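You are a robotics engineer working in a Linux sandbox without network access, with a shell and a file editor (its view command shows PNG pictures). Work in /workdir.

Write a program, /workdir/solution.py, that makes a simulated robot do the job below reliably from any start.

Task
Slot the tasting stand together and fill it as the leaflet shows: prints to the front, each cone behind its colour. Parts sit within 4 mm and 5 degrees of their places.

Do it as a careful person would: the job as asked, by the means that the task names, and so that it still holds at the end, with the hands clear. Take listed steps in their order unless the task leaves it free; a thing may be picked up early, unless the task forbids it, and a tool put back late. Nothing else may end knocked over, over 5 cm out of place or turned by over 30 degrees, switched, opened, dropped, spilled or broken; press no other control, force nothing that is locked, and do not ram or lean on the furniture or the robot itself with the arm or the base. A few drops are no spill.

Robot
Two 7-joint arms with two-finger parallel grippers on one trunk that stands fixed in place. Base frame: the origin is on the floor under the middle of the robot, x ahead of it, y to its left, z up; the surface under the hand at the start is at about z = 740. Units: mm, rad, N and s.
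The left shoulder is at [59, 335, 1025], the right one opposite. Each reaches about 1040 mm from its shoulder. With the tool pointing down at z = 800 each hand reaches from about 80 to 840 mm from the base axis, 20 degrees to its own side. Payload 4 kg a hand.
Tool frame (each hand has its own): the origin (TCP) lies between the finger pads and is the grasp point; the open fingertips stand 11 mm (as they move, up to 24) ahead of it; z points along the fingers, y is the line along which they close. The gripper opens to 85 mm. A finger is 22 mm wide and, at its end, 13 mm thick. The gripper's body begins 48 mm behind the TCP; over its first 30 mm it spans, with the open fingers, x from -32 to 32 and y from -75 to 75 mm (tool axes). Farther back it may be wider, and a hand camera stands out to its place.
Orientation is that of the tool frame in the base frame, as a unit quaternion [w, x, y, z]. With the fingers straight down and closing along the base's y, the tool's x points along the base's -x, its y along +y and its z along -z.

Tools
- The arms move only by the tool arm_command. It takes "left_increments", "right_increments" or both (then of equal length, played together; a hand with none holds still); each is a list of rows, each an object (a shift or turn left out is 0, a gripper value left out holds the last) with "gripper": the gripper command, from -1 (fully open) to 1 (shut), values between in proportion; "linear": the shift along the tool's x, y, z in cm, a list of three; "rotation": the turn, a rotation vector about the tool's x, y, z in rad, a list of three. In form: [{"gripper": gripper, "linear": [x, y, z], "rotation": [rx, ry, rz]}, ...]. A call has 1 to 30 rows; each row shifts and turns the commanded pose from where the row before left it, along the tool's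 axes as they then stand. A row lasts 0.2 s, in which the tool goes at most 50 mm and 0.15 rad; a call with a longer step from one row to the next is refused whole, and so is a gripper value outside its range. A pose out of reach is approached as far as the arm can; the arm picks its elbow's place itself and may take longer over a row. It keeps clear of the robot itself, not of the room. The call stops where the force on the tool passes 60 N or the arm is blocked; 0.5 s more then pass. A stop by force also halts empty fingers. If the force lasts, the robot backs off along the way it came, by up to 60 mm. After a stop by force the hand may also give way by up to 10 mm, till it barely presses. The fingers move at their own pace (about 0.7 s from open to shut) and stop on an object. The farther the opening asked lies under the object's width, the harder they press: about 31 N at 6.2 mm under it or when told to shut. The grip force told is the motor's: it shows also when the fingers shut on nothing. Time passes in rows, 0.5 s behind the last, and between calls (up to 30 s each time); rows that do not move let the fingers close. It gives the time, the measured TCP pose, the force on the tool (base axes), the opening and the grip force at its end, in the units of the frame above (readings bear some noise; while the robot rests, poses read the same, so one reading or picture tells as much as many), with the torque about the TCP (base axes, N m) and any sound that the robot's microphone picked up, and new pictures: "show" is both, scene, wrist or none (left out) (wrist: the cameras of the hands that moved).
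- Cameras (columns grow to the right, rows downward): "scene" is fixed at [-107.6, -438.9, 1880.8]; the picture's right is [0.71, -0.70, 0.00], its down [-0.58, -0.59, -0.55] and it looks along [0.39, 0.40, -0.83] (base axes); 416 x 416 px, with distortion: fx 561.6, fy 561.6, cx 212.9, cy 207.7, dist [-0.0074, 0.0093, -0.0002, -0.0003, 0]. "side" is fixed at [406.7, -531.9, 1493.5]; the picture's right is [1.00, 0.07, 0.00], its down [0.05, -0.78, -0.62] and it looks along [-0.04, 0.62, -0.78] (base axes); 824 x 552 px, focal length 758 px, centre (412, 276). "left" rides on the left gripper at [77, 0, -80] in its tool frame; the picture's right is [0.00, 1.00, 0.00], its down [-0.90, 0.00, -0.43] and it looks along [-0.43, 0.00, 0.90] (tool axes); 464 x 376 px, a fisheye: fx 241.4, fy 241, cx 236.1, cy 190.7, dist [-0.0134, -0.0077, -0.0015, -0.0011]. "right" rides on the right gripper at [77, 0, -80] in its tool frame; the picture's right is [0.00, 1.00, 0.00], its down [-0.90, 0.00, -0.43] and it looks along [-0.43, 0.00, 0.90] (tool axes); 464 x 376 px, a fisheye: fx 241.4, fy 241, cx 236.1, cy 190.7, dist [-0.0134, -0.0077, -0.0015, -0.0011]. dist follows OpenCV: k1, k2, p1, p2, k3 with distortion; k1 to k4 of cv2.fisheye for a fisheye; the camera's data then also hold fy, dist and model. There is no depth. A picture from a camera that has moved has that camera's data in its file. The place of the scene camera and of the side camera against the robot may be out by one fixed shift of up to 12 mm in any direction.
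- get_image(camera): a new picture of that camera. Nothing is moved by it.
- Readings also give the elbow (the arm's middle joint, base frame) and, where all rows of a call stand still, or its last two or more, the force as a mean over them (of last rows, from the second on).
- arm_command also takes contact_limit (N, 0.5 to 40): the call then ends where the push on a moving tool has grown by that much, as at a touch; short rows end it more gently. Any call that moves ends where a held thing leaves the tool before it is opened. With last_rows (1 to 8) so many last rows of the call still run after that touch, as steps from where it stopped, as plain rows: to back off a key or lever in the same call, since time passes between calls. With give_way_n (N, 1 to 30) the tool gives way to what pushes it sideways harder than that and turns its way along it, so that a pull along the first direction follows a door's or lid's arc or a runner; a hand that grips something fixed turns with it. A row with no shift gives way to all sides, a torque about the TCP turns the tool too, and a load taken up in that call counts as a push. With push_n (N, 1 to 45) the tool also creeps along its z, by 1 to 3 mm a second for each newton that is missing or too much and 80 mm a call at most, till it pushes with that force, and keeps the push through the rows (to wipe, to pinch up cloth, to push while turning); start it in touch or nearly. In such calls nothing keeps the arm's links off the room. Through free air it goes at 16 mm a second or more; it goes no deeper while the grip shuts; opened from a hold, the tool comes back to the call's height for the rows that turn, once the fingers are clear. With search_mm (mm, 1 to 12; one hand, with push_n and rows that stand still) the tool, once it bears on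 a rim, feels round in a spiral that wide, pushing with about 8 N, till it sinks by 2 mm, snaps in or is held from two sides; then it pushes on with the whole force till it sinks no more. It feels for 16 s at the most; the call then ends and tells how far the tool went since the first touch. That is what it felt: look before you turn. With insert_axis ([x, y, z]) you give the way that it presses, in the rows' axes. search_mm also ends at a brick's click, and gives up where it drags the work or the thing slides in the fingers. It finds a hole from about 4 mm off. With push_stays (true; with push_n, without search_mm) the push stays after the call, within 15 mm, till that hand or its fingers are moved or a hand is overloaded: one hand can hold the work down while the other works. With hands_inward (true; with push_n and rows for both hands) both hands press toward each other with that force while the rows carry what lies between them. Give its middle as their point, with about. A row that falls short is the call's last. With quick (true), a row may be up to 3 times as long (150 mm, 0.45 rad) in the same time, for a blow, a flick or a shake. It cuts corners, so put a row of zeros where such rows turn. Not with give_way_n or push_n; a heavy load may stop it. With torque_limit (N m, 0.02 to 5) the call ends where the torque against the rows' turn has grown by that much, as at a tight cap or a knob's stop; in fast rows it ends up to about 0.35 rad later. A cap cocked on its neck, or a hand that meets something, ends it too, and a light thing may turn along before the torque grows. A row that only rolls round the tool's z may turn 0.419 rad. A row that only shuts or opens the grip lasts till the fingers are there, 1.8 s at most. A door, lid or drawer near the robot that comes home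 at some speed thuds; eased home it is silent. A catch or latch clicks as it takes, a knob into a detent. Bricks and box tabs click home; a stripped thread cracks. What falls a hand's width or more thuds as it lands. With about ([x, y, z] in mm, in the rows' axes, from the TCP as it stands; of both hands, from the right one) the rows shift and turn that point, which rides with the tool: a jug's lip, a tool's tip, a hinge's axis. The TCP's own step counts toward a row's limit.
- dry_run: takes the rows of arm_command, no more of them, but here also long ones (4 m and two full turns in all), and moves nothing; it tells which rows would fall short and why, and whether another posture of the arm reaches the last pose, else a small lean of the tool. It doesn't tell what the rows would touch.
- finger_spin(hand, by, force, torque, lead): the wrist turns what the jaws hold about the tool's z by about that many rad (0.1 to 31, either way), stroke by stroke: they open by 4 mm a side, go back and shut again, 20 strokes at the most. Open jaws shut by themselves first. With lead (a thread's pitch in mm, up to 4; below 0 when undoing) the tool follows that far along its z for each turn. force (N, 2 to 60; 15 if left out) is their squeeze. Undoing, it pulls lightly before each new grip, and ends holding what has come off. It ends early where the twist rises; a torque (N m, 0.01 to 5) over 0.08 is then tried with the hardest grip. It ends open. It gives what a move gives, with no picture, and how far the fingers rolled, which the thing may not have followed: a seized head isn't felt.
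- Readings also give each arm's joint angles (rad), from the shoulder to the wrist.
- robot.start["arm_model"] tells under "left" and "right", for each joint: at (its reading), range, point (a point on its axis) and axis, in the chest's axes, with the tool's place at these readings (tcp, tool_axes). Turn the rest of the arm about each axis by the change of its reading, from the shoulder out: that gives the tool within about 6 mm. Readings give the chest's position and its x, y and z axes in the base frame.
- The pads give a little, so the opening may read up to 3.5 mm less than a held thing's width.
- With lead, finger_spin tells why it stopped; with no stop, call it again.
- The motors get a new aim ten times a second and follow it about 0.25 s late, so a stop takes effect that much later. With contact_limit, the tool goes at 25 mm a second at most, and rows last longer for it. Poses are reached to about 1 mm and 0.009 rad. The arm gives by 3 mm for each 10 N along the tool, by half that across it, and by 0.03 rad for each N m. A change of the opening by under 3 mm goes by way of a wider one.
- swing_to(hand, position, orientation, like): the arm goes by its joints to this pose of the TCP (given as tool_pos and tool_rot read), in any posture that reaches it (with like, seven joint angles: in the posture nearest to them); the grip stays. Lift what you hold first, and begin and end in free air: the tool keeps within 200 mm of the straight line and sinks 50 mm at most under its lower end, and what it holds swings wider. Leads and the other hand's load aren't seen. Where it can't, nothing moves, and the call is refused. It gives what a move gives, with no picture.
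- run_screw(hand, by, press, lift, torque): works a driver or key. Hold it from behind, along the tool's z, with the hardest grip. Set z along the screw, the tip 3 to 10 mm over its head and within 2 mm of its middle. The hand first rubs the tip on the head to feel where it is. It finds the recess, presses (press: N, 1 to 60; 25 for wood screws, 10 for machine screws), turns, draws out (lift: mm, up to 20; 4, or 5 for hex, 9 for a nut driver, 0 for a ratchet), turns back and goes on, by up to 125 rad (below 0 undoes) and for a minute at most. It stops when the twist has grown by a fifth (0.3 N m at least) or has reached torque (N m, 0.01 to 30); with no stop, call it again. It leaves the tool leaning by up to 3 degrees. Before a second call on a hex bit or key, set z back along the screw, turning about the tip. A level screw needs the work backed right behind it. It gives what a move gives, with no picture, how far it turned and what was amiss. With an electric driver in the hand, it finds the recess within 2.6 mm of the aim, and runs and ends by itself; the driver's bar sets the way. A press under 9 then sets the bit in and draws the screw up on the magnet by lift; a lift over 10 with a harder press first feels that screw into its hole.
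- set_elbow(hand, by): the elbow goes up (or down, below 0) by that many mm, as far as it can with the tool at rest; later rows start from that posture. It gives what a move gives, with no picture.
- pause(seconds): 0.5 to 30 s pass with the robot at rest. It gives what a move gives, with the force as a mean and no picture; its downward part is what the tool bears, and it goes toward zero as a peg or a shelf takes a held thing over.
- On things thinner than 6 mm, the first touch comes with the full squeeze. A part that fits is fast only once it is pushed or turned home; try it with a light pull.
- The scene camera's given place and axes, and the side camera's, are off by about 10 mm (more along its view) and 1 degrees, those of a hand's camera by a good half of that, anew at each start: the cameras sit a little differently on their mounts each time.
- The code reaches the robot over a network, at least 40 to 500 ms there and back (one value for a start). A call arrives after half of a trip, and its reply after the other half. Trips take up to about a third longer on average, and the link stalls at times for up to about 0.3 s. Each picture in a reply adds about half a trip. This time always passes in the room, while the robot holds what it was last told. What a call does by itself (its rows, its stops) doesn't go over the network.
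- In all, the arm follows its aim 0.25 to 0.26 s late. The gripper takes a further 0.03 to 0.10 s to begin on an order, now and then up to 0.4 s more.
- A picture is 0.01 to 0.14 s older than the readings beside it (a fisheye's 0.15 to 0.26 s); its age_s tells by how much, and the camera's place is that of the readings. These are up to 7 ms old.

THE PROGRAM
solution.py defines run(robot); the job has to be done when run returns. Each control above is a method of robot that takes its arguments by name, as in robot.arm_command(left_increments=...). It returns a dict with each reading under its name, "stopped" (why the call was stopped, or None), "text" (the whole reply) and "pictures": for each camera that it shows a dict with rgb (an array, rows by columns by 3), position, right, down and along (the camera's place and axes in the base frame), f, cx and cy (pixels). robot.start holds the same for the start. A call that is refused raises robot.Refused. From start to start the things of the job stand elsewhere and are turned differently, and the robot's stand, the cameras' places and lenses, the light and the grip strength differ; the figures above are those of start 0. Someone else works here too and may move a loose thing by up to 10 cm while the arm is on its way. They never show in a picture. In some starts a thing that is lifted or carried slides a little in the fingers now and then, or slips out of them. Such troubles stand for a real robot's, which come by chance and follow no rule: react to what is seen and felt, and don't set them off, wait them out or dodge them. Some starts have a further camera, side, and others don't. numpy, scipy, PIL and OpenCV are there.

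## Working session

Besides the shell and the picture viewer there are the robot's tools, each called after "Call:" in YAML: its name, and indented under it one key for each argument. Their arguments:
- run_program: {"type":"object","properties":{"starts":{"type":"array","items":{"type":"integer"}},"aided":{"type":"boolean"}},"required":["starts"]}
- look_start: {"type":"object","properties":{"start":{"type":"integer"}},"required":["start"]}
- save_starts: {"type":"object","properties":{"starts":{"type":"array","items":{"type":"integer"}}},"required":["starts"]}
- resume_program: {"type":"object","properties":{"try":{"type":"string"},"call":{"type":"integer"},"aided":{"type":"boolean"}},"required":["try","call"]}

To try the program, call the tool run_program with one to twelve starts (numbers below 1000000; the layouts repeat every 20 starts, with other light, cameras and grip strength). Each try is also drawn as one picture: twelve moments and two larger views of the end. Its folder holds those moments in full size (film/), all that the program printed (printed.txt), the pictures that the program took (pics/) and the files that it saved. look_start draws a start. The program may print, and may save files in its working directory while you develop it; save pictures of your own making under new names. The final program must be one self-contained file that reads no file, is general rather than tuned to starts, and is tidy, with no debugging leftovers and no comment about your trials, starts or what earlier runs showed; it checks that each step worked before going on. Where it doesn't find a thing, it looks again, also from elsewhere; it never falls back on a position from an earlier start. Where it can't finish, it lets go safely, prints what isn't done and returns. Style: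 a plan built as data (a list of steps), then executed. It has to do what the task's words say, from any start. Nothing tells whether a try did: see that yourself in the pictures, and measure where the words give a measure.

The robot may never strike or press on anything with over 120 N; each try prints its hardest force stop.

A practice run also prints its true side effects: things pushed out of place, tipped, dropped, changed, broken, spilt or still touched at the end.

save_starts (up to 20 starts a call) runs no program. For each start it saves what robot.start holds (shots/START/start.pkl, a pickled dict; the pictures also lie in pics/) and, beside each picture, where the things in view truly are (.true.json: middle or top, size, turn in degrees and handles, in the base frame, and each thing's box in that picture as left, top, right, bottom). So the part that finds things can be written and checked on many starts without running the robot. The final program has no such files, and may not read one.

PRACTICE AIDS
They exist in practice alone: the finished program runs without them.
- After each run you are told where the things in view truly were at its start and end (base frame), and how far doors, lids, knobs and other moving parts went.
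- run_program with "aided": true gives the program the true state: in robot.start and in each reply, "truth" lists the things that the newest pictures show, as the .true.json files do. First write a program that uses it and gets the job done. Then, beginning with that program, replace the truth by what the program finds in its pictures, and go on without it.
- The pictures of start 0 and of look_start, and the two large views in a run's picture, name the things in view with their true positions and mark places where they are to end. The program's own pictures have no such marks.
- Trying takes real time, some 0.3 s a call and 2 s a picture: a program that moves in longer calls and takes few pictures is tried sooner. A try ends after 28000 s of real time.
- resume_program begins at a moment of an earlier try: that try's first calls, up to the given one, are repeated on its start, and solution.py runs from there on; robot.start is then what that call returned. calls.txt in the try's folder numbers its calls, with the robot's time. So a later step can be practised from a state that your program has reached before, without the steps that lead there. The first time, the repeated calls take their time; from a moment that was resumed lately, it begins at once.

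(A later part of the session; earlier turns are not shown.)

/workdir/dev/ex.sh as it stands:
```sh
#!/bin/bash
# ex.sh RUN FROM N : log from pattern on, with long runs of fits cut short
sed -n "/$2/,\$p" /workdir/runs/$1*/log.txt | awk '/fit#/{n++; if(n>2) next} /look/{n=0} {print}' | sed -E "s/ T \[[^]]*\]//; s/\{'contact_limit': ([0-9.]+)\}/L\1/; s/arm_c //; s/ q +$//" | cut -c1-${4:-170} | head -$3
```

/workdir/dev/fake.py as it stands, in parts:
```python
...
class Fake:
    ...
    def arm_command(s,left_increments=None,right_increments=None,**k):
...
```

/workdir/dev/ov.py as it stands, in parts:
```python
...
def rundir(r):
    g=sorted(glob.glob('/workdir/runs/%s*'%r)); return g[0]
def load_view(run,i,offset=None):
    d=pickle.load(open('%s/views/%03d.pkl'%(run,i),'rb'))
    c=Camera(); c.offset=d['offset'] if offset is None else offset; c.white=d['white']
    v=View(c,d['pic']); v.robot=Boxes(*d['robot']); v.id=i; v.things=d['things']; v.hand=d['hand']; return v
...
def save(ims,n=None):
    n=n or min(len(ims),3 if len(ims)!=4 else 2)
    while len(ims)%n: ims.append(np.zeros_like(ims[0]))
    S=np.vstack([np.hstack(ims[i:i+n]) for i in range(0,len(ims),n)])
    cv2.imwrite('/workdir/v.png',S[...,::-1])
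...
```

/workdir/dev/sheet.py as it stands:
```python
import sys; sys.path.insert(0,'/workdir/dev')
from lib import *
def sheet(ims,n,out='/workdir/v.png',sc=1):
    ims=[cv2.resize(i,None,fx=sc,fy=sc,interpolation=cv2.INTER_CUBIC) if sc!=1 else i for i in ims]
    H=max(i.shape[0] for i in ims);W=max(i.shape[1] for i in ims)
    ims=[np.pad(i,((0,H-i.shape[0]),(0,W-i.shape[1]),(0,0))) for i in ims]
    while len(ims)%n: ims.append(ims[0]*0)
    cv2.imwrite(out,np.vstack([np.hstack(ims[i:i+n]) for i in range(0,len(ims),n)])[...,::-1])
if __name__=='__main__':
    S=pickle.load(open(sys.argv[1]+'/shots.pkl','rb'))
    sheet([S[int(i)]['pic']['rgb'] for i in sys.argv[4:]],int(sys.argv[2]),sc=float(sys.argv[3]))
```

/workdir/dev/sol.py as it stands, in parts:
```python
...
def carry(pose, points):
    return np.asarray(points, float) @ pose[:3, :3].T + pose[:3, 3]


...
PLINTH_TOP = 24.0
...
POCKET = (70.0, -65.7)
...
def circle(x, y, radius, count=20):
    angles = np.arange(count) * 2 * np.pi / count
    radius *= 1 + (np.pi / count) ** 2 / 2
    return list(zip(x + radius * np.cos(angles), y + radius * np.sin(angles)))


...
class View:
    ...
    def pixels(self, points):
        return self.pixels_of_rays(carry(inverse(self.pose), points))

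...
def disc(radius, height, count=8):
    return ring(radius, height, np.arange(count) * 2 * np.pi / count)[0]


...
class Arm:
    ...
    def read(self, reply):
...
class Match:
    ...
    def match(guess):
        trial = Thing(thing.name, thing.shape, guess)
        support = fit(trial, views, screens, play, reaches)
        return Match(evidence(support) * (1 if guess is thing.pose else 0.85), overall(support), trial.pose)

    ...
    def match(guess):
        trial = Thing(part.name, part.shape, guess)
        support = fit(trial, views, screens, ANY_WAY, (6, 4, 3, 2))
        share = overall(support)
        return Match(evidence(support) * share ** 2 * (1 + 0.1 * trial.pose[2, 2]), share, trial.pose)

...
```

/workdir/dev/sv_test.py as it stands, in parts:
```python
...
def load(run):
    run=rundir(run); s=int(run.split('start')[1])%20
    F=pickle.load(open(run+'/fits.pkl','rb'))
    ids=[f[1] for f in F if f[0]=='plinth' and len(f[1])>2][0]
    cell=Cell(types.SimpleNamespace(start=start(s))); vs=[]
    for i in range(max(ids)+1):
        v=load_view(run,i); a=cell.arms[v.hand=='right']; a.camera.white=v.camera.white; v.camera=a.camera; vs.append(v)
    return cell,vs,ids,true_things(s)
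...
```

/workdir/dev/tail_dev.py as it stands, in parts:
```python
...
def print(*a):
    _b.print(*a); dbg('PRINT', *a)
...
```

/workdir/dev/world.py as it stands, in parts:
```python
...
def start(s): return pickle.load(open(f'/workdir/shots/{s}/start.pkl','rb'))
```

```bash
cd /workdir; export OMP_NUM_THREADS=1; python3 dev/ov.py 022_start48 362; grep "END mount" runs/022_start48/log.txt
```

```text
END mount left [ 0.48  4.01 -0.77  9.06  6.58  0.47] [228.03 227.94 216.03]
END mount right [ 2.57 -0.14 -7.36  0.21 -6.31 -4.56] [178.1  175.18 165.53]
```

View /workdir/v.png

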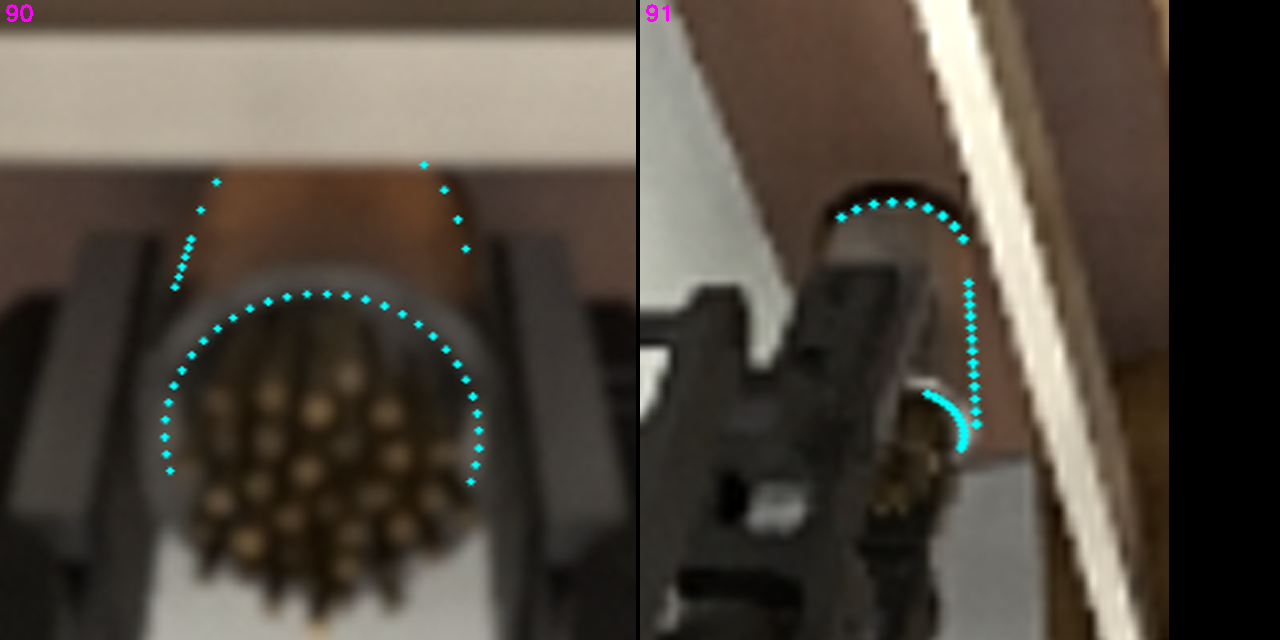

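```bash
cd /workdir; dev/ex.sh 022_start48 "^FOUND toothpick" 48 190; grep -n "^#504" -A12 runs/022_start48/log.txt | cut -c1-200
```

```text
FOUND toothpick pot [ 458.66 -328.37  769.63] [-0.  0.  1.]
   choice right 5.4 [-0.26  0.   -0.97] 56
#536 1431s r 2  [413.2, -222.1, 976.3] F [0.5, 1.2, 0.4] w 39.8 0.0
#537 1438s r 30  [458.3, -323.3, 920.0] F [0.0, 0.5, 0.1] w 39.8 0.0 q [0.7, 0.4, 0.7, 1.9, 0.0, 0.9, -1.7] 
#538 1439s r 2  [458.1, -323.4, 920.2] F [1.0, 1.0, -0.7] w 39.8 0.0
#539 1440s r 2  [458.1, -323.4, 920.1] F [-0.1, 0.3, -0.1] w 39.8 0.0
look 150 right [458.5 -324.1 920.0|-90.2 t15.2]
  fit#997 toothpick pot [150] [458.3 -328.7 742.4|89.7 t0.3] d [-0.2  0.5 -0.  -0.1 -0.1 -0. ] 0.66/68
  fit#998 toothpick pot [150] [465.2 -327.0 742.5|89.7 t0.4] d [ 1.4  2.5 -0.  -0.1  0.  -0. ] 0.51/68
#540 1445s r 12 L6 [457.3, -323.8, 845.9] F [-0.8, 0.9, 0.6] w 39.8 0.0 q [0.6, 0.6, 0.6, 2.0, -0.1, 0.7, -1.6] 
#541 1447s r 2  [457.4, -323.8, 846.0] F [0.0, 0.5, 0.4] w 39.8 0.0
look 151 right [457.7 -324.2 846.1|-90.2 t15.2]
  fit#1004 toothpick pot [151] [457.9 -328.9 742.4|89.7 t0.2] d [-0.2  0.4 -0.   0.1 -0.1  0. ] 0.75/68
  fit#1005 toothpick pot [151] [466.3 -328.8 742.5|89.7 t0.4] d [-0.1  0.9  0.  -0.1 -0.   0. ] 0.35/68
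#542 1449s r 5 L6 [458.2, -323.9, 826.4] F [1.1, 0.0, -0.5] w 39.8 0.0
#543 1451s r 3 L6 [457.4, -324.7, 825.4] F [0.1, -0.1, -0.4] w 39.8 0.1
#544 1452s r 3 L6 [456.8, -323.7, 826.5] F [0.3, -0.8, -0.6] w 39.8 0.1
#545 1454s r 3 L6 [458.2, -323.7, 826.3] F [-0.1, 0.2, -0.2] w 39.8 0.0
#546 1455s r 3 L6 [457.5, -324.5, 826.6] F [0.2, 1.2, -0.4] w 39.8 0.1
#547 1459s r 15 L5 [457.1, -323.7, 788.3] F [1.1, 0.0, -0.6] w 39.8 0.2 q [0.6, 0.7, 0.5, 2.0, -0.1, 0.6, -1.6] 
#548 1462s r 6  [456.5, -324.3, 789.9] F [0.4, -0.9, 0.3] w 27.7 34.3
#549 1465s r 10 L12 [456.1, -325.1, 819.7] F [-0.3, 0.8, -0.2] w 27.7 33.8 q [0.6, 0.6, 0.6, 2.0, -0.1, 0.6, -1.6] 
#550 1471s r 23  [332.2, -104.4, 837.4] F [-0.6, 0.3, 0.5] w 27.7 33.7 q [1.1, 0.4, 0.3, 2.3, 0.3, 0.3, -1.1] 
#551 1477s l 23  [373.5, 25.4, 991.9] F [0.3, -0.1, 0.3] w 85.4 0.0 q [0.0, 0.3, -0.6, 1.8, -0.3, 0.9, -1.7] 
#552 1478s r 2  [332.4, -104.4, 837.6] F [0.2, 0.4, -0.3] w 27.7 33.9
look 152 right [333.1 -104.6 837.5|-0.5 t15.3]
#553 1479s l 2  [373.5, 25.7, 991.9] F [0.2, 0.7, -0.9] w 85.4 0.0
look 153 left [373.9 26.4 991.5|75.0 t25.0]
  fit#1011 plinth [152, 153] [401.9 -35.8 740.0|-90.2 t0.0] d [ 0.1  0.2 -0.   0.  -0.  -0.1] 0.72/40 0.84/76
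  fit#1012 toothpick pot [152, 153] [336.7 -104.9 788.0|179.8 t0.3] d [ 0.6  0.3 -1.9 -0.2 -0.4 -0. ] 0.67/51 0.67/36
   off [-0.71 -0.63 20.53 -0.17 -0.19 -0.  ]
#554 1484s r 5 L6 [331.4, -105.8, 817.2] F [-0.7, -0.1, -0.1] w 27.7 33.9
#555 1486s r 2  [331.5, -105.8, 817.3] F [-0.5, -0.1, -0.3] w 27.7 33.6
look 154 right [331.9 -106.1 816.9|-0.5 t15.3]
#556 1487s l 2  [373.5, 25.8, 991.9] F [0.0, -0.5, 0.1] w 85.4 0.0
look 155 left [373.9 26.5 991.5|75.0 t25.0]
  fit#1031 plinth [154, 155] [401.9 -35.6 740.0|-90.0 t0.0] d [-0.2 -0.  -0.   0.  -0.   0.2] 0.70/33 0.84/68
  fit#1032 toothpick pot [154, 155] [334.6 -106.7 766.4|179.8 t0.8] d [ 0.9  0.3 -1.  -0.1 -0.6  0. ] 0.63/51 0.66/35
   off [ 1.55  1.13 -1.02 -0.25 -0.78 -0.18]
#557 1491s r 3 L6 [332.6, -103.6, 818.5] F [-0.3, 0.0, -0.9] w 27.7 33.5
#558 1492s r 3 L6 [332.3, -104.5, 817.8] F [0.1, 0.0, 0.3] w 27.7 33.2
#559 1496s r 18 L5 [331.7, -105.3, 797.7] F [0.0, -1.1, -0.5] w 27.7 34.0 q [1.1, 0.5, 0.4, 2.4, 0.3, 0.1, -1.2] stopped in row 16 (right hand): touch
   short -1.1 [0.73 0.86]
#560 1499s r 4  [332.4, -104.2, 797.8] F [-0.7, -0.7, 0.6] w 40.4 0.1
#561 1502s r 13 L10 [332.6, -104.7, 851.1] F [-0.3, 0.1, 0.3] w 40.4 0.1 q [1.1, 0.3, 0.3, 2.3, 0.3, 0.3, -1.1] 
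#562 1503s r 2  [332.6, -104.6, 851.2] F [0.4, 0.0, 0.8] w 40.4 0.0
look 156 right [333.2 -105.0 850.9|0.0 t16.3]
#563 1505s l 2  [373.5, 25.8, 991.9] F [0.8, -0.8, -1.2] w 85.4 0.0
1650:#504 1275s arm_c r 18 {'contact_limit': 5} [332.0, -106.0, 810.7] F [0.6, -0.3, -0.2] T [-0.01, 0.03, 0.03] w 27.3 33.8 q [0.8, 0.4, 0.0, 2.4, 0.9, 0.1, -1.7] stopped in row 6 (right hand): touch
1651-   short 12.0 [ 0.26 -0.25]
1652-#505 1276s arm_c r 5  [331.5, -105.6, 819.4] F [0.6, 0.5, -0.3] T [0.01, -0.04, 0.0] w 27.3 34.0 q  
1653-TROUBLE Trouble("the toothpick pot doesn't go in")
1654-#506 1282s arm_c r 23  [450.6, -323.9, 841.1] F [-0.4, 0.8, -0.5] T [-0.03, 0.0, -0.01] w 27.3 33.5 q [0.2, 0.5, -0.1, 2.1, 0.5, 0.6, -2.2] 
1655-#507 1284s arm_c r 3 {'contact_limit': 6} [453.9, -323.2, 837.9] F [-0.5, -0.1, -0.4] T [-0.01, 0.0, 0.01] w 27.3 33.9 q  
1656-#508 1285s arm_c r 3 {'contact_limit': 6} [453.9, -323.4, 838.9] F [0.4, -0.3, -0.6] T [-0.03, -0.03, 0.01] w 27.3 34.1 q  
1657-#509 1287s arm_c r 3 {'contact_limit': 6} [453.1, -323.8, 839.1] F [0.0, -1.1, -0.5] T [-0.02, -0.02, 0.01] w 27.3 33.5 q  
1658-#510 1293s arm_c r 27 {'contact_limit': 5} [453.6, -323.8, 789.1] F [0.7, 0.1, -0.2] T [0.0, 0.0, 0.0] w 27.3 34.1 q [0.2, 0.6, 0.0, 2.1, 0.6, 0.5, -2.3] 
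1659-#511 1295s arm_c r 4  [453.8, -323.7, 789.2] F [-0.2, 0.0, -0.5] T [-0.01, 0.0, 0.04] w 40.5 0.0 q  
1660-#512 1299s arm_c r 13 {'contact_limit': 10} [453.4, -323.8, 842.2] F [-0.7, -0.3, -0.6] T [0.0, 0.02, 0.02] w 40.5 0.1 q [0.2, 0.5, -0.1, 2.0, 0.5, 0.7, -2.2] 
1661-#513 1302s arm_c r 11 {'contact_limit': 15} [452.8, -322.9, 886.7] F [0.1, 0.1, -0.2] T [-0.01, -0.01, 0.0] w 40.5 0.1 q [0.2, 0.4, -0.1, 2.0, 0.4, 0.8, -2.1] 
1662-#514 1307s arm_c l 23  [289.6, 640.8, 1090.9] F [-0.2, -1.1, -0.9] T [-0.02, 0.01, -0.01] w 85.4 0.0 q [-0.7, 0.2, 0.3, 1.5, -0.1, 1.4, 0.1] 
```

```bash
cd /workdir; export OMP_NUM_THREADS=1; cat > dev/t2.py <<'E'
from ov import *
run=rundir(sys.argv[1]); ims=[]
for i in map(int,sys.argv[2].split(',')):
    v=load_view(run,i); pl=v.things['plinth']; c=v.pixels(carry(pl,[(*POCKET,PLINTH_TOP+8)]))[0]
    Z=6; R=38
    M=np.array([[Z,0,(R-c[0])*Z],[0,Z,(R-c[1])*Z]]); im=cv2.warpAffine(np.clip(v.rgb*1.6,0,255).astype(np.uint8),M,(2*R*Z,2*R*Z),flags=cv2.INTER_CUBIC)
    for p in v.pixels(carry(pl,disc(14.7,PLINTH_TOP,24)+(*POCKET,0))): cv2.circle(im,tuple(np.int32(np.round(M@[*p,1]))),1,(0,255,0),-1)
    cv2.putText(im,str(i),(5,20),0,0.7,(255,0,255),2); ims.append(im)
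save(ims,3)
E
python3 dev/t2.py 022_start48 89,91,95,153,155,157
```

```text
(no output)
```

View /workdir/v.png

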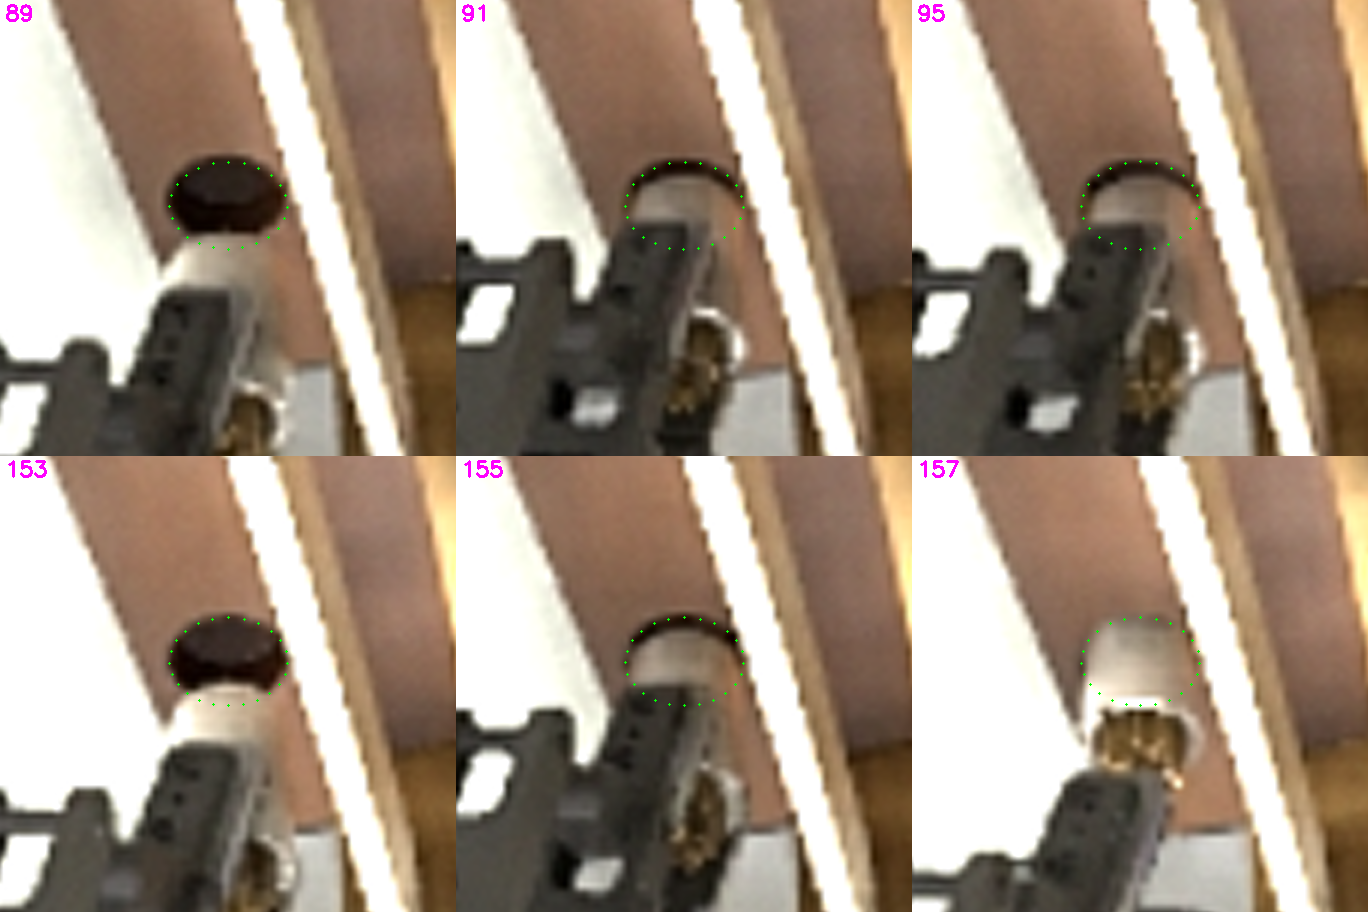

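```bash
cd /workdir; for d in runs/01[456]_* runs/02[012]_*; do echo -n "${d#runs/}: "; sed -n '/STEP toothpick/,/STEP inspect/p' $d/log.txt | awk '/ w 2[6-8]\.[0-9] [1-9][0-9]\./{for(i=1;i<=NF;i++) if($i=="w") w=$(i+1)} /^   short/{printf "%s(%s) ", $2, w}' | cut -c1-90; echo; done | grep -v '^$' | awk '{printf "%s;  ", $0} END{print ""}' | fold -w 200; python3 -c "
import pickle,glob
s=pickle.load(open(glob.glob('/workdir/shots/*/start.pkl')[0],'rb')); print(s['arm_model']['right']['range'])"
```

```text
014_start20: ;  014_start21: 14.2(28.1) 0.2(28.1) ;  014_start22: 19.4(27.9) 4.3(27.9) 18.1(27.9) 4.2(27.9) 4.5(27.9) 18.5(27.9) 4.6(27.9) 20.0(27.9) 4.5(27;  014_start23: 13.9(27.6) 13.7(27.6) 13.9(2
7.6) 14.7(27.6) 0.8(27.6) ;  014_start24: 2.3(27.6) ;  014_start26: 2.0(27.5) ;  015_start27: 3.6(27.1) ;  015_start28: 1.7(27.6) ;  015_start29: 1.1(27.2) ;  015_start30: ;  015_start31: 2.9(27.6) ; 
 015_start32: 0.8(28.2) ;  015_start33: 1.9(27.8) ;  015_start34: 17.3(28.0) 15.7(28.0) 1.7(28.0) ;  015_start35: 1.6(27.8) ;  015_start36: 2.7(27.5) ;  015_start38: 1.7(28.2) ;  015_start39: 1.3(28.0
) ;  016_start1203: 1.1(27.6) ;  016_start140: 0.3(28.0) ;  016_start20: ;  016_start25: 1.9(27.7) ;  016_start30: 0.2(27.6) ;  016_start300011: ;  016_start37: 0.7(28.0) ;  016_start482: ;  016_start
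5516: 2.1(28.0) ;  016_start6667: 2.3(27.8) ;  016_start77419: 1.6(27.5) ;  016_start910026: 2.4(27.4) ;  020_start2: 1.6(27.6) ;  020_start3: ;  020_start4: 1.5(27.9) ;  020_start5: 1.8(28.2) ;  020_
start7: ;  020_start9: 0.9(27.5) ;  021_start0: 1.2(28.0) ;  021_start11: ;  021_start16: 0.5(28.0) ;  021_start18: 14.1(27.8) 14.8(27.8) 15.7(27.8) 15.6(27.8) 0.7(27.8) ;  022_start40: 2.1(27.8) ;  0
22_start41: -2.9(28.2) ;  022_start42: 2.6(27.8) ;  022_start43: 1.3(27.6) ;  022_start44: 1.3(27.5) ;  022_start45: 2.4(27.3) ;  022_start46: 1.0(28.1) ;  022_start47: 0.4(28.2) ;  022_start48: 15.3(
27.3) 13.9(27.3) 14.0(27.3) 14.2(27.3) 13.1(27.3) 13.3(27.3) 12.9(27.3) 13.3(27.3) 13;  022_start49: 0.5(27.6) ;  022_start50: 1.5(27.6) ;  022_start51: 1.0(27.7) ;  
[[-3.05433, 3.05433], [-2.19911, 2.19911], [-3.05433, 3.05433], [0.03491, 2.53073], [-3.05433, 3.05433], [-2.04204, 2.04204], [-3.05433, 3.05433]]
```

```bash
cd /workdir; sed -n 333,336p runs/022_start48/calls.txt | cut -c1-150; cat > solution.py <<'E'
import numpy as np
from scipy.spatial.transform import Rotation
def run(robot):
    r=robot.start
    def R():
        w,x,y,z=r['right_tool_rot']; return Rotation.from_quat([x,y,z,w]).as_matrix()
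    def go(d,n,**k):
        nonlocal r
        r=robot.arm_command(right_increments=[{'linear':(R().T@np.array(d,float)/n/10).tolist()}]*n+[{},{}],**k)
        print(d,k,r['right_tool_pos'],'F',r['right_force'],'T',r['right_torque'],r['stopped'] and 'STOP')
    go((0,0,-3),3)
    for i in range(7): go((0,0,-1),1)
    go((0,0,-14),10,contact_limit=5)
    go((0,0,0.1),1)
E
```

```text
333 940.8 s arm_command
334 942.3 s arm_command
335 944.2 s arm_command
336 945.9 s arm_command
```

Call:
resume_program:
  try: "022_start48"
  call: 334

```text
start 48: the program ran to its end; ended at 942 s after 10 calls; force stops 0; side effects: pick pot is still touched; picture: runs/023_start48/film.png
truly, at the start (base frame, mm): stand plinth middle [401.0, -36.0, 752.0], turned -90.0 degrees; side board middle [452.0, 291.0, 795.0], turned -75.0 degrees; side board middle [493.0, 302.0, 795.0], turned -75.0 degrees; label rail middle [412.0, 280.0, 771.0], turned -75.0 degrees; sign board middle [533.0, 313.0, 813.0], turned -75.0 degrees; cone shelf middle [275.0, 291.0, 757.0], turned -80.0 degrees; red sample cone middle [439.0, -235.0, 806.0], turned -90.0 degrees; yellow sample cone middle [287.0, -235.0, 806.0], turned -90.0 degrees; green sample cone middle [515.0, -235.0, 806.0], turned -90.0 degrees; blue sample cone middle [363.0, -235.0, 806.0], turned -90.0 degrees; toothpick pot middle [453.0, -327.0, 769.0], turned -130.0 degrees; cone carrier middle [401.0, -235.0, 782.0], turned -90.0 degrees; board rest middle [473.0, 297.0, 752.0], turned -75.0 degrees; leaflet middle [695.0, -20.0, 873.0], turned -90.0 degrees; burnt heating bar middle [286.0, -445.0, 756.0], turned -90.0 degrees; card rest middle [286.0, -445.0, 746.0], turned -90.0 degrees
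truly, at the end (base frame, mm): stand plinth middle [401.0, -36.0, 752.0], turned -90.0 degrees; side board middle [419.0, -150.0, 799.0], turned 180.0 degrees; side board middle [493.0, 302.0, 795.0], turned -75.0 degrees; label rail middle [412.0, 280.0, 771.0], turned -75.0 degrees; sign board middle [530.0, 312.0, 813.0], turned -75.0 degrees; cone shelf middle [420.0, -40.0, 808.0], turned -90.0 degrees; red sample cone middle [488.0, 86.0, 780.0], turned -83.0 degrees; yellow sample cone middle [420.0, -9.0, 806.0], turned 14.0 degrees; green sample cone middle [422.0, -62.0, 814.0], turned 15.0 degrees; blue sample cone middle [420.0, -117.0, 817.0], turned -15.0 degrees; toothpick pot middle [335.0, -105.0, 777.0], turned -39.0 degrees; cone carrier middle [399.0, -236.0, 782.0], turned -90.0 degrees; burnt heating bar middle [286.0, -445.0, 756.0], turned -90.0 degrees; card rest middle [286.0, -445.0, 746.0], turned -90.0 degrees; leaflet middle [695.0, -20.0, 873.0], turned -90.0 degrees; shelf rest middle [275.0, 291.0, 747.0], turned -80.0 degrees
(0, 0, -3) {} [330.9, -105.4, 810.0] F [0.7, 0.1, 0.6] T [0.0, -0.02, -0.03] None
(0, 0, -1) {} [330.6, -105.4, 809.0] F [0.2, -0.4, -0.4] T [0.0, 0.0, 0.01] None
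(0, 0, -1) {} [330.7, -105.3, 807.8] F [0.0, -0.2, -0.4] T [-0.03, -0.01, 0.0] None
(0, 0, -1) {} [330.8, -105.4, 806.7] F [0.0, -0.2, -0.2] T [-0.01, -0.03, 0.04] None
(0, 0, -1) {} [330.8, -105.4, 805.9] F [0.7, 0.9, -0.5] T [-0.02, 0.02, 0.0] None
(0, 0, -1) {} [330.8, -105.5, 804.9] F [-0.2, -0.5, -0.3] T [0.03, 0.0, 0.0] None
(0, 0, -1) {} [331.1, -105.4, 803.6] F [0.0, 0.7, -0.8] T [0.03, 0.02, 0.0] None
(0, 0, -1) {} [330.5, -104.8, 802.6] F [1.6, -0.4, -0.4] T [-0.04, -0.01, -0.03] None
(0, 0, -14) {'contact_limit': 5} [330.4, -105.2, 794.0] F [-0.6, -0.3, 1.2] T [0.05, 0.0, -0.01] STOP
(0, 0, 0.1) {} [330.5, -105.1, 794.0] F [-0.5, -0.6, -0.1] T [0.02, 0.0, 0.01] None
```

```bash
cd /workdir; cat > solution.py <<'E'
import numpy as np
from scipy.spatial.transform import Rotation
def run(robot):
    r=robot.start
    def R():
        w,x,y,z=r['right_tool_rot']; return Rotation.from_quat([x,y,z,w]).as_matrix()
    def show(tag):
        print(tag,r['time_s'],r['right_tool_pos'],'F',r['right_force'],'w',r['right_grip_width'],(r['stopped'] or '')[:0])
    def go(d,n,**k):
        nonlocal r
        r=robot.arm_command(right_increments=[{'linear':(R().T@np.array(d,float)/n/10).tolist()}]*n+[{},{}],**k)
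    def to(p,n=2,**k): go(np.array(p)-r['right_tool_pos'],n,**k)
    for dx,dy in ((0,0),(.7,0),(1.4,0),(-.7,0),(-1.4,0),(0,.7),(0,1.4),(0,-.7),(0,-1.4),(2.5,0),(0,-2.5),(-2,2)):
        p=[330.8+dx,-105.4+dy,815]
        to([*r['right_tool_pos'][:2],815],6); to(p); to(p)
        a=r['right_tool_pos']
        go((0,0,-24),16,contact_limit=5); show('down from %s'%a)
        if r['right_tool_pos'][2]>805 and abs(dx)+abs(dy)>2:
            r=robot.arm_command(right_increments=[{}]*3,push_n=8,search_mm=4,insert_axis=(R().T@[0,0,-1]).tolist())
            show('  search'); print('   ',[l for l in r['text'].split('\n') if not l.startswith(('left_','right_','time_s','chest'))])
E
```

```text
(no output)
```

Call:
resume_program:
  try: "022_start48"
  call: 334

```text
start 48: the program ran to its end; ended at 1059 s after 51 calls; force stops 0; side effects: pick pot is still touched; picture: runs/024_start48/film.png
truly, at the start (base frame, mm): stand plinth middle [401.0, -36.0, 752.0], turned -90.0 degrees; side board middle [452.0, 291.0, 795.0], turned -75.0 degrees; side board middle [493.0, 302.0, 795.0], turned -75.0 degrees; label rail middle [412.0, 280.0, 771.0], turned -75.0 degrees; sign board middle [533.0, 313.0, 813.0], turned -75.0 degrees; cone shelf middle [275.0, 291.0, 757.0], turned -80.0 degrees; red sample cone middle [439.0, -235.0, 806.0], turned -90.0 degrees; yellow sample cone middle [287.0, -235.0, 806.0], turned -90.0 degrees; green sample cone middle [515.0, -235.0, 806.0], turned -90.0 degrees; blue sample cone middle [363.0, -235.0, 806.0], turned -90.0 degrees; toothpick pot middle [453.0, -327.0, 769.0], turned -130.0 degrees; cone carrier middle [401.0, -235.0, 782.0], turned -90.0 degrees; board rest middle [473.0, 297.0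, 752.0], turned -75.0 degrees; leaflet middle [695.0, -20.0, 873.0], turned -90.0 degrees; burnt heating bar middle [286.0, -445.0, 756.0], turned -90.0 degrees; card rest middle [286.0, -445.0, 746.0], turned -90.0 degrees
truly, at the end (base frame, mm): stand plinth middle [402.0, -35.0, 752.0], turned -90.0 degrees; side board middle [420.0, -149.0, 799.0], turned 180.0 degrees; side board middle [493.0, 302.0, 795.0], turned -75.0 degrees; label rail middle [412.0, 280.0, 771.0], turned -75.0 degrees; sign board middle [530.0, 312.0, 813.0], turned -75.0 degrees; cone shelf middle [420.0, -37.0, 808.0], turned -90.0 degrees; red sample cone middle [489.0, 87.0, 780.0], turned -83.0 degrees; yellow sample cone middle [421.0, -9.0, 805.0], turned 14.0 degrees; green sample cone middle [423.0, -60.0, 814.0], turned 15.0 degrees; blue sample cone middle [421.0, -116.0, 817.0], turned -15.0 degrees; toothpick pot middle [335.0, -106.0, 777.0], turned -39.0 degrees; cone carrier middle [399.0, -236.0, 782.0], turned -90.0 degrees; burnt heating bar middle [286.0, -445.0, 756.0], turned -90.0 degrees; card rest middle [286.0, -445.0, 746.0], turned -90.0 degrees; leaflet middle [695.0, -20.0, 873.0], turned -90.0 degrees; shelf rest middle [275.0, 291.0, 747.0], turned -80.0 degrees
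down from [330.3, -105.2, 815.2] 935.4 [330.6, -105.5, 793.9] F [0.3, -0.4, 0.2] w 27.9 
down from [331.3, -105.3, 814.7] 945.6 [330.9, -106.2, 793.9] F [-0.4, -0.9, 0.2] w 27.9 
down from [332.3, -105.9, 815.3] 955.8 [332.0, -107.1, 793.8] F [-1.3, 0.3, 1.3] w 27.9 
down from [330.9, -105.6, 813.9] 965.9 [331.1, -106.5, 794.0] F [0.5, 0.9, 0.1] w 27.9 
down from [329.5, -105.1, 814.4] 974.1 [329.6, -105.8, 807.8] F [1.6, -0.9, 0.7] w 27.9 
down from [330.8, -104.8, 815.8] 984.3 [330.5, -105.2, 794.0] F [-0.4, -0.7, 0.7] w 27.9 
down from [331.2, -103.6, 814.4] 994.5 [330.0, -104.3, 793.9] F [0.3, -1.2, 0.4] w 27.9 
down from [331.3, -105.9, 815.2] 1004.6 [330.8, -106.3, 793.9] F [0.1, 0.7, 0.7] w 27.9 
down from [330.7, -106.9, 815.5] 1014.7 [330.7, -106.3, 793.9] F [0.6, 1.1, 1.1] w 27.9 
down from [333.2, -106.2, 815.2] 1023.0 [333.7, -106.4, 809.9] F [0.7, 0.6, 1.1] w 27.9 
  search 1029.5 [332.7, -104.0, 793.8] F [-0.3, -0.2, 0.1] w 27.9 
    ["right joints allow a turn about the tool's z of: [3.491, -5.236]", 'the right tool went since the first touch: [-1.2, 1.8, -15.7]', 'stopped in row 3 (right hand): it sank and bears again, or is held from two sides; the commanded pose is now the measured one']
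down from [330.9, -107.6, 815.5] 1037.7 [330.1, -107.6, 809.7] F [-0.3, -0.1, 1.2] w 27.9 
  search 1044.4 [333.1, -104.9, 793.9] F [0.0, 0.0, 0.1] w 27.9 
    ["right joints allow a turn about the tool's z of: [3.491, -5.236]", 'the right tool went since the first touch: [2.6, 2.9, -15.8]', 'stopped in row 3 (right hand): it sank and bears again, or is held from two sides; the commanded pose is now the measured one']
down from [329.1, -103.6, 814.8] 1052.4 [328.8, -103.0, 809.6] F [0.7, -0.2, 1.3] w 27.9 
  search 1059.2 [331.3, -105.5, 793.9] F [0.0, -0.9, -0.1] w 27.9 
    ["right joints allow a turn about the tool's z of: [3.491, -5.236]", 'the right tool went since the first touch: [2.4, -2.5, -15.9]', 'stopped in row 3 (right hand): it sank and bears again, or is held from two sides; the commanded pose is now the measured one']
```

```bash
cd /workdir; python3 - <<'E'
import glob,collections,re
S=collections.defaultdict(list)
for d in sorted(glob.glob('runs/01[56]_*')+glob.glob('runs/02[012]_*')):
    step=None; n=0
    for l in open(d+'/log.txt'):
        if l.startswith('STEP'): step=l[5:].strip(); n=0
        if l.startswith('   short'): n+=1; last=float(l.split()[1])
        if l.startswith('   SEATED') and n: S[step].append((n,last,d[5:])); n=0
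for k,v in S.items():
    print(k,collections.Counter(n for n,_,_ in v).most_common(),[(n,d) for n,_,d in v if n>2], 'short %.1f..%.1f'%(min(s for _,s,_ in v),max(s for _,s,_ in v)))
E
```

```text
front side board [(1, 46), (2, 3)] [] short -1.8..1.6
rear side board [(1, 37), (2, 6), (4, 1)] [(4, '022_start51')] short -2.2..1.2
label rail [(1, 42)] [] short -0.8..1.7
cone shelf [(1, 42)] [] short -1.0..2.1
sign board [(1, 38), (2, 3), (4, 1)] [(4, '021_start18')] short -3.2..2.4
toothpick pot [(1, 36), (3, 1), (5, 1), (21, 1)] [(3, '015_start34'), (5, '021_start18'), (21, '022_start48')] short -2.9..3.6
```

```bash
cd /workdir; dev/ex.sh 022_start50 "STEP red" 62 170 | grep -v "^#.* r 3 L6" | cut -c1-150
```

```text
STEP red cone
   choice right 0.6 [ 0.  0. -1.] 48.0
#179 476s r 2  [460.4, -113.0, 991.0] F [0.0, 0.3, 0.6] w 56.0 0.0
#180 490s l 30  [290.6, 641.1, 1088.6] F [-0.3, 0.5, 0.2] w 24.1 0.0 q [-1.1, 0.2, -0.2, 1.5, 0.0, 1.4, 0.0] 
#181 490s l 1  [290.8, 640.7, 1088.8] F [0.1, 0.0, -0.2] w 24.1 0.0
#182 497s r 30  [476.9, -282.1, 943.1] F [0.0, -0.2, -0.1] w 56.0 0.1 q [-0.3, 0.5, -0.4, 1.6, 0.1, 1.3, -0.7] 
#183 501s r 16  [484.4, -361.5, 920.7] F [0.4, -0.6, -0.7] w 56.0 0.0 q [-0.0, 0.4, 0.1, 1.8, -0.0, 1.0, -2.1] 
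#184 502s r 2  [484.3, -361.5, 920.7] F [-0.2, 0.7, 0.4] w 56.0 0.1
look 52 right [484.8 -361.9 920.7|-128.6 t0.1]
  fit#130 red cone [52] [485.2 -361.0 755.3|51.5 t0.2] d [ 0.8  0.7 -0.2  0.1  0.2 -0. ] 0.81/54
#185 504s r 5 L6 [485.1, -359.5, 897.6] F [0.3, -0.3, 0.5] w 56.0 0.0
#186 505s r 2  [485.2, -359.5, 897.9] F [1.0, -0.6, 0.4] w 56.0 0.0
look 53 right [485.4 -360.5 897.7|-128.6 t0.1]
  fit#131 red cone [53] [484.2 -362.0 755.0|51.5 t0.6] d [-1.4  0.2 -0.3  0.   0.3  0. ] 0.74/54
  fit#132 red cone [53] [494.3 -360.0 755.2|51.5 t0.2] d [ 0.8  0.6 -0.   0.  -0.  -0. ] 0.35/54
#188 508s r 5 L6 [484.9, -359.7, 880.0] F [-0.1, -0.2, 0.2] w 56.0 0.0
#190 512s r 12 L5 [483.9, -361.7, 850.0] F [0.1, -1.4, -0.2] w 56.0 0.1 q [-0.0, 0.5, 0.0, 1.9, -0.0, 0.8, -2.2] 
#191 514s r 6  [484.6, -359.5, 850.9] F [-0.4, -0.3, 0.5] w 45.0 28.3
#192 520s r 24 L12 [483.9, -360.3, 937.0] F [0.4, -0.2, -0.4] w 45.0 29.0 q [-0.0, 0.4, 0.1, 1.7, -0.0, 1.0, -2.2] 
#193 525s r 25  [538.9, -34.4, 968.7] F [-0.7, -0.1, -0.3] w 45.0 29.2 q [0.3, 0.7, -0.5, 1.2, 0.3, 1.3, -0.7] 
#194 527s l 2  [290.8, 640.5, 1088.9] F [0.8, -0.3, -0.3] w 85.2 0.0
#195 532s l 23  [540.7, 98.4, 1005.4] F [-0.3, -0.2, 0.6] w 85.2 0.0 q [-0.2, 0.6, -0.4, 1.5, -0.6, 1.0, -1.4] 
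#196 533s r 2  [538.9, -34.3, 968.8] F [-0.4, -0.7, 0.2] w 45.0 28.3
look 54 right [538.9 -34.4 969.1|1.7 t0.5]
#197 534s l 2  [540.7, 98.3, 1005.5] F [0.1, 0.8, -0.1] w 85.2 0.1
look 55 left [541.0 98.7 1004.9|90.0 t39.8]
  fit#138 plinth [54, 55] [524.3 -116.6 740.0|-88.1 t0.0] d [ 0.3  0.1 -0.   0.   0.   0.1] 1.00/48 0.84/100
  fit#139 red cone [54, 55] [540.6 -33.9 874.4|-178.0 t0.6] d [-0.8 -0.   1.  -0.2  0.1  0. ] 0.86/64 0.82/49
   off [-0.48 -2.57 25.96 -0.49  0.36  0.15]
#198 536s r 6 L6 [538.2, -37.4, 941.9] F [0.1, -0.3, -0.5] w 45.0 28.2
#200 539s r 2  [539.2, -36.3, 942.1] F [-0.9, -0.3, 0.2] w 45.0 29.0
look 56 right [539.3 -36.3 942.3|1.7 t0.4]
#201 540s l 2  [540.8, 98.2, 1005.5] F [0.6, 0.5, 0.3] w 85.2 0.1
look 57 left [541.0 98.6 1005.0|90.0 t39.8]
  fit#140 plinth [56, 57] [524.3 -116.7 740.0|-88.1 t0.0] d [ 0.2  0.  -0.   0.   0.   0. ] 1.00/48 0.85/100
  fit#141 red cone [56, 57] [540.8 -36.6 848.2|-178.0 t0.1] d [-0.2  0.   0.6 -0.  -0.1  0. ] 0.92/63 0.62/45
   off [-0.66 -0.05 -0.3  -0.07  0.05  0.13]
   early 0.0
#206 549s r 10 L6 [537.8, -36.7, 881.7] F [-0.2, -0.4, 0.2] w 45.0 28.7 q [0.3, 0.8, -0.5, 1.3, 0.4, 1.1, -0.8] 
#208 552s r 4 L6 [538.6, -36.2, 870.7] F [-0.3, 0.4, -0.5] w 45.0 28.6 q  stopped in row 4 (right hand): touch
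TROUBLE Blocked('the right hand met something')
#209 554s r 10  [539.1, -36.0, 964.5] F [0.3, -0.2, 0.3] w 45.0 28.9 q [0.3, 0.7, -0.5, 1.2, 0.3, 1.3, -0.7] 
#210 556s l 3  [540.2, 96.3, 1000.9] F [0.4, 0.4, 0.0] w 85.2 0.1
#211 557s r 2  [539.1, -35.9, 964.5] F [0.8, -0.5, -0.4] w 45.0 28.9
look 58 right [539.3 -35.9 964.6|1.7 t0.5]
#212 558s l 2  [540.2, 96.3, 1001.1] F [-0.1, 0.2, -0.1] w 85.2 0.0
look 59 left [540.4 96.8 1000.4|90.0 t39.8]
  fit#160 plinth [58, 59] [524.4 -116.5 740.0|-88.1 t0.0] d [-0.2  0.1 -0.   0.   0.  -0. ] 1.00/48 0.82/100
  fit#161 red cone [58, 59] [540.5 -36.3 870.0|-178.0 t0.0] d [-0.1 -0.2 -0.4 -0.   0.2 -0. ] 0.89/63 0.73/48
   off [-0.19 -0.2  21.54 -0.    0.05  0.13]
#213 560s r 5 L6 [537.8, -36.3, 943.8] F [-0.2, -0.5, 0.5] w 45.0 28.3
#215 562s r 2  [539.4, -35.4, 943.1] F [-0.7, -0.6, -0.7] w 45.0 28.9
look 60 right [539.3 -35.7 943.0|1.7 t0.3]
```

```bash
cd /workdir; for s in 40 41; do sed -n '/STEP inspect/,$p' runs/022_start$s/log.txt | grep "SEATED tooth"; done; cat runs/022_*/log.txt | grep SEATED | python3 -c "
import sys,re,collections,numpy as np
S=collections.defaultdict(list)
for l in sys.stdin:
    m=re.match(r'   SEATED (.*) (True|False) \[(.*)\]',l); k=m[1].split()[-1] if 'cone' in m[1][-4:] else m[1]
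    S[k].append([m[2]=='True',*map(float,m[3].split())])
np.set_printoptions(precision=1,suppress=True)
for k,v in S.items():
    v=np.array(v); print(k,len(v),int(v[:,0].sum()),'max',np.abs(v[:,1:]).max(0),'mean',v[:,1:].mean(0),'dist',np.sort(np.linalg.norm(v[:,1:4],axis=1))[-3:])
"
```

```text
   SEATED toothpick pot True [ 4.36  0.24 19.98  0.    5.17  0.  ]
   SEATED toothpick pot True [ 0.25 -0.68  1.92  0.51  0.16  0.  ]
   SEATED toothpick pot True [ 0.15 -0.84 19.52  0.51  0.04 -0.  ]
   SEATED toothpick pot True [-0.32  0.06  1.37 -0.05 -0.4   0.  ]
front side board 24 24 max [ 3.1  1.2 19.5  1.4  3.1  0.3] mean [-0.1 -0.1  0.8  0.2  0.1  0. ] dist [ 1.4  2.1 19.8]
rear side board 22 22 max [0.9 0.6 1.7 0.4 0.9 0.3] mean [ 0.1  0.  -0.2  0.1 -0.1  0. ] dist [1.4 1.5 1.9]
label rail 24 24 max [1.1 1.7 2.7 1.4 1.  0.4] mean [-0.1 -0.2  0.6 -0.   0.   0. ] dist [2.1 2.3 2.9]
cone shelf 25 25 max [ 1.4  2.9 19.3  1.1  3.7  0.5] mean [-0.2 -0.1  0.8 -0.3  0.1  0. ] dist [ 1.4  1.4 19.5]
sign board 24 24 max [1.2 1.2 1.1 1.4 0.3 0.4] mean [-0.1  0.1  0.4  0.4 -0.  -0.1] dist [1.3 1.5 1.5]
cone 96 96 max [1.5 2.2 2.3 1.2 1.3 0. ] mean [-0.2 -0.1  0.4 -0.1 -0.   0. ] dist [2.2 2.4 2.4]
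toothpick pot 24 24 max [ 4.4  1.8 20.   1.7  5.2  0. ] mean [ 0.1 -0.2  2.3  0.1  0.3  0. ] dist [ 3.4 19.5 20.5]
```

```bash
cd /workdir; grep -l "SEATED.* 19\.[0-9]" runs/022_*/log.txt; python3 - <<'E'
import glob,re
for f in sorted(glob.glob('runs/022_*/log.txt')):
    L=open(f).read().split('\n')
    for i,l in enumerate(L):
        m=re.match(r'   SEATED (.*) (True|False) \[(.*)\]',l)
        if m and abs(float(m[3].split()[2]))>10:
            print(f,l); j=i-1; F=[]
            while L[j].startswith('  fit') and m[1] in L[j]: F.append(L[j]); j-=1
            F=F[::-1]; sc=lambda x:sum(float(a)*int(b) for a,b in re.findall(r'(\d\.\d\d)/(\d+)',x))
            print(F[0]); print(max(F[1:],key=sc))
E
```

```text
runs/022_start40/log.txt
runs/022_start41/log.txt
runs/022_start46/log.txt
runs/022_start51/log.txt
runs/022_start40/log.txt    SEATED toothpick pot True [ 4.36  0.24 19.98  0.    5.17  0.  ]
  fit#387 toothpick pot [92, 93] [335.1 -78.5 749.3|-91.4 t0.8] d [ 0.8 -0.   1.4  0.5  0.7 -0. ] 0.37/19 0.76/51
  fit#396 toothpick pot [92, 93] [335.3 -79.4 768.1|-91.4 t5.2] d [1.7 0.2 0.2 0.  1.2 0. ] 0.48/31 0.62/68
runs/022_start41/log.txt    SEATED toothpick pot True [ 0.15 -0.84 19.52  0.51  0.04 -0.  ]
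  fit#468 toothpick pot [96, 97] [492.8 -106.2 749.5|-83.7 t0.4] d [ 0.3 -0.2  1.5 -0.2  0.3 -0. ] 0.63/52 0.84/51
  fit#475 toothpick pot [96, 97] [492.4 -106.1 767.5|-83.7 t0.5] d [ 0.1 -0.6 -0.5  0.5  0.  -0. ] 0.63/68 0.71/68
runs/022_start46/log.txt    SEATED front side board True [ 3.12 -1.18 19.53  1.35  3.1  -0.09]
  fit#186 front side board [92, 93] [413.1 -79.5 748.8|-5.5 t0.4] d [ 0.3  0.4 -0.2  0.2 -0.3 -0.1] 0.71/69 0.83/12
  fit#206 front side board [92, 93] [416.6 -80.7 769.2|-5.4 t1.4] d [-1.7 -0.5  0.7 -0.3 -2.2  0.1] 0.70/80 0.40/47
runs/022_start51/log.txt    SEATED cone shelf True [ 1.41 -2.89 19.27  0.22  3.7   0.5 ]
  fit#402 cone shelf [98, 99] [403.5 -93.6 839.2|146.2 t0.9] d [1.8 0.3 0.3 0.3 0.8 0.3] 0.00/0 0.76/80
  fit#418 cone shelf [98, 99] [435.7 -110.6 860.9|146.7 t3.9] d [-0.7 -0.4  0.4  0.4  0.1  0.3] 0.68/50 0.44/123
```

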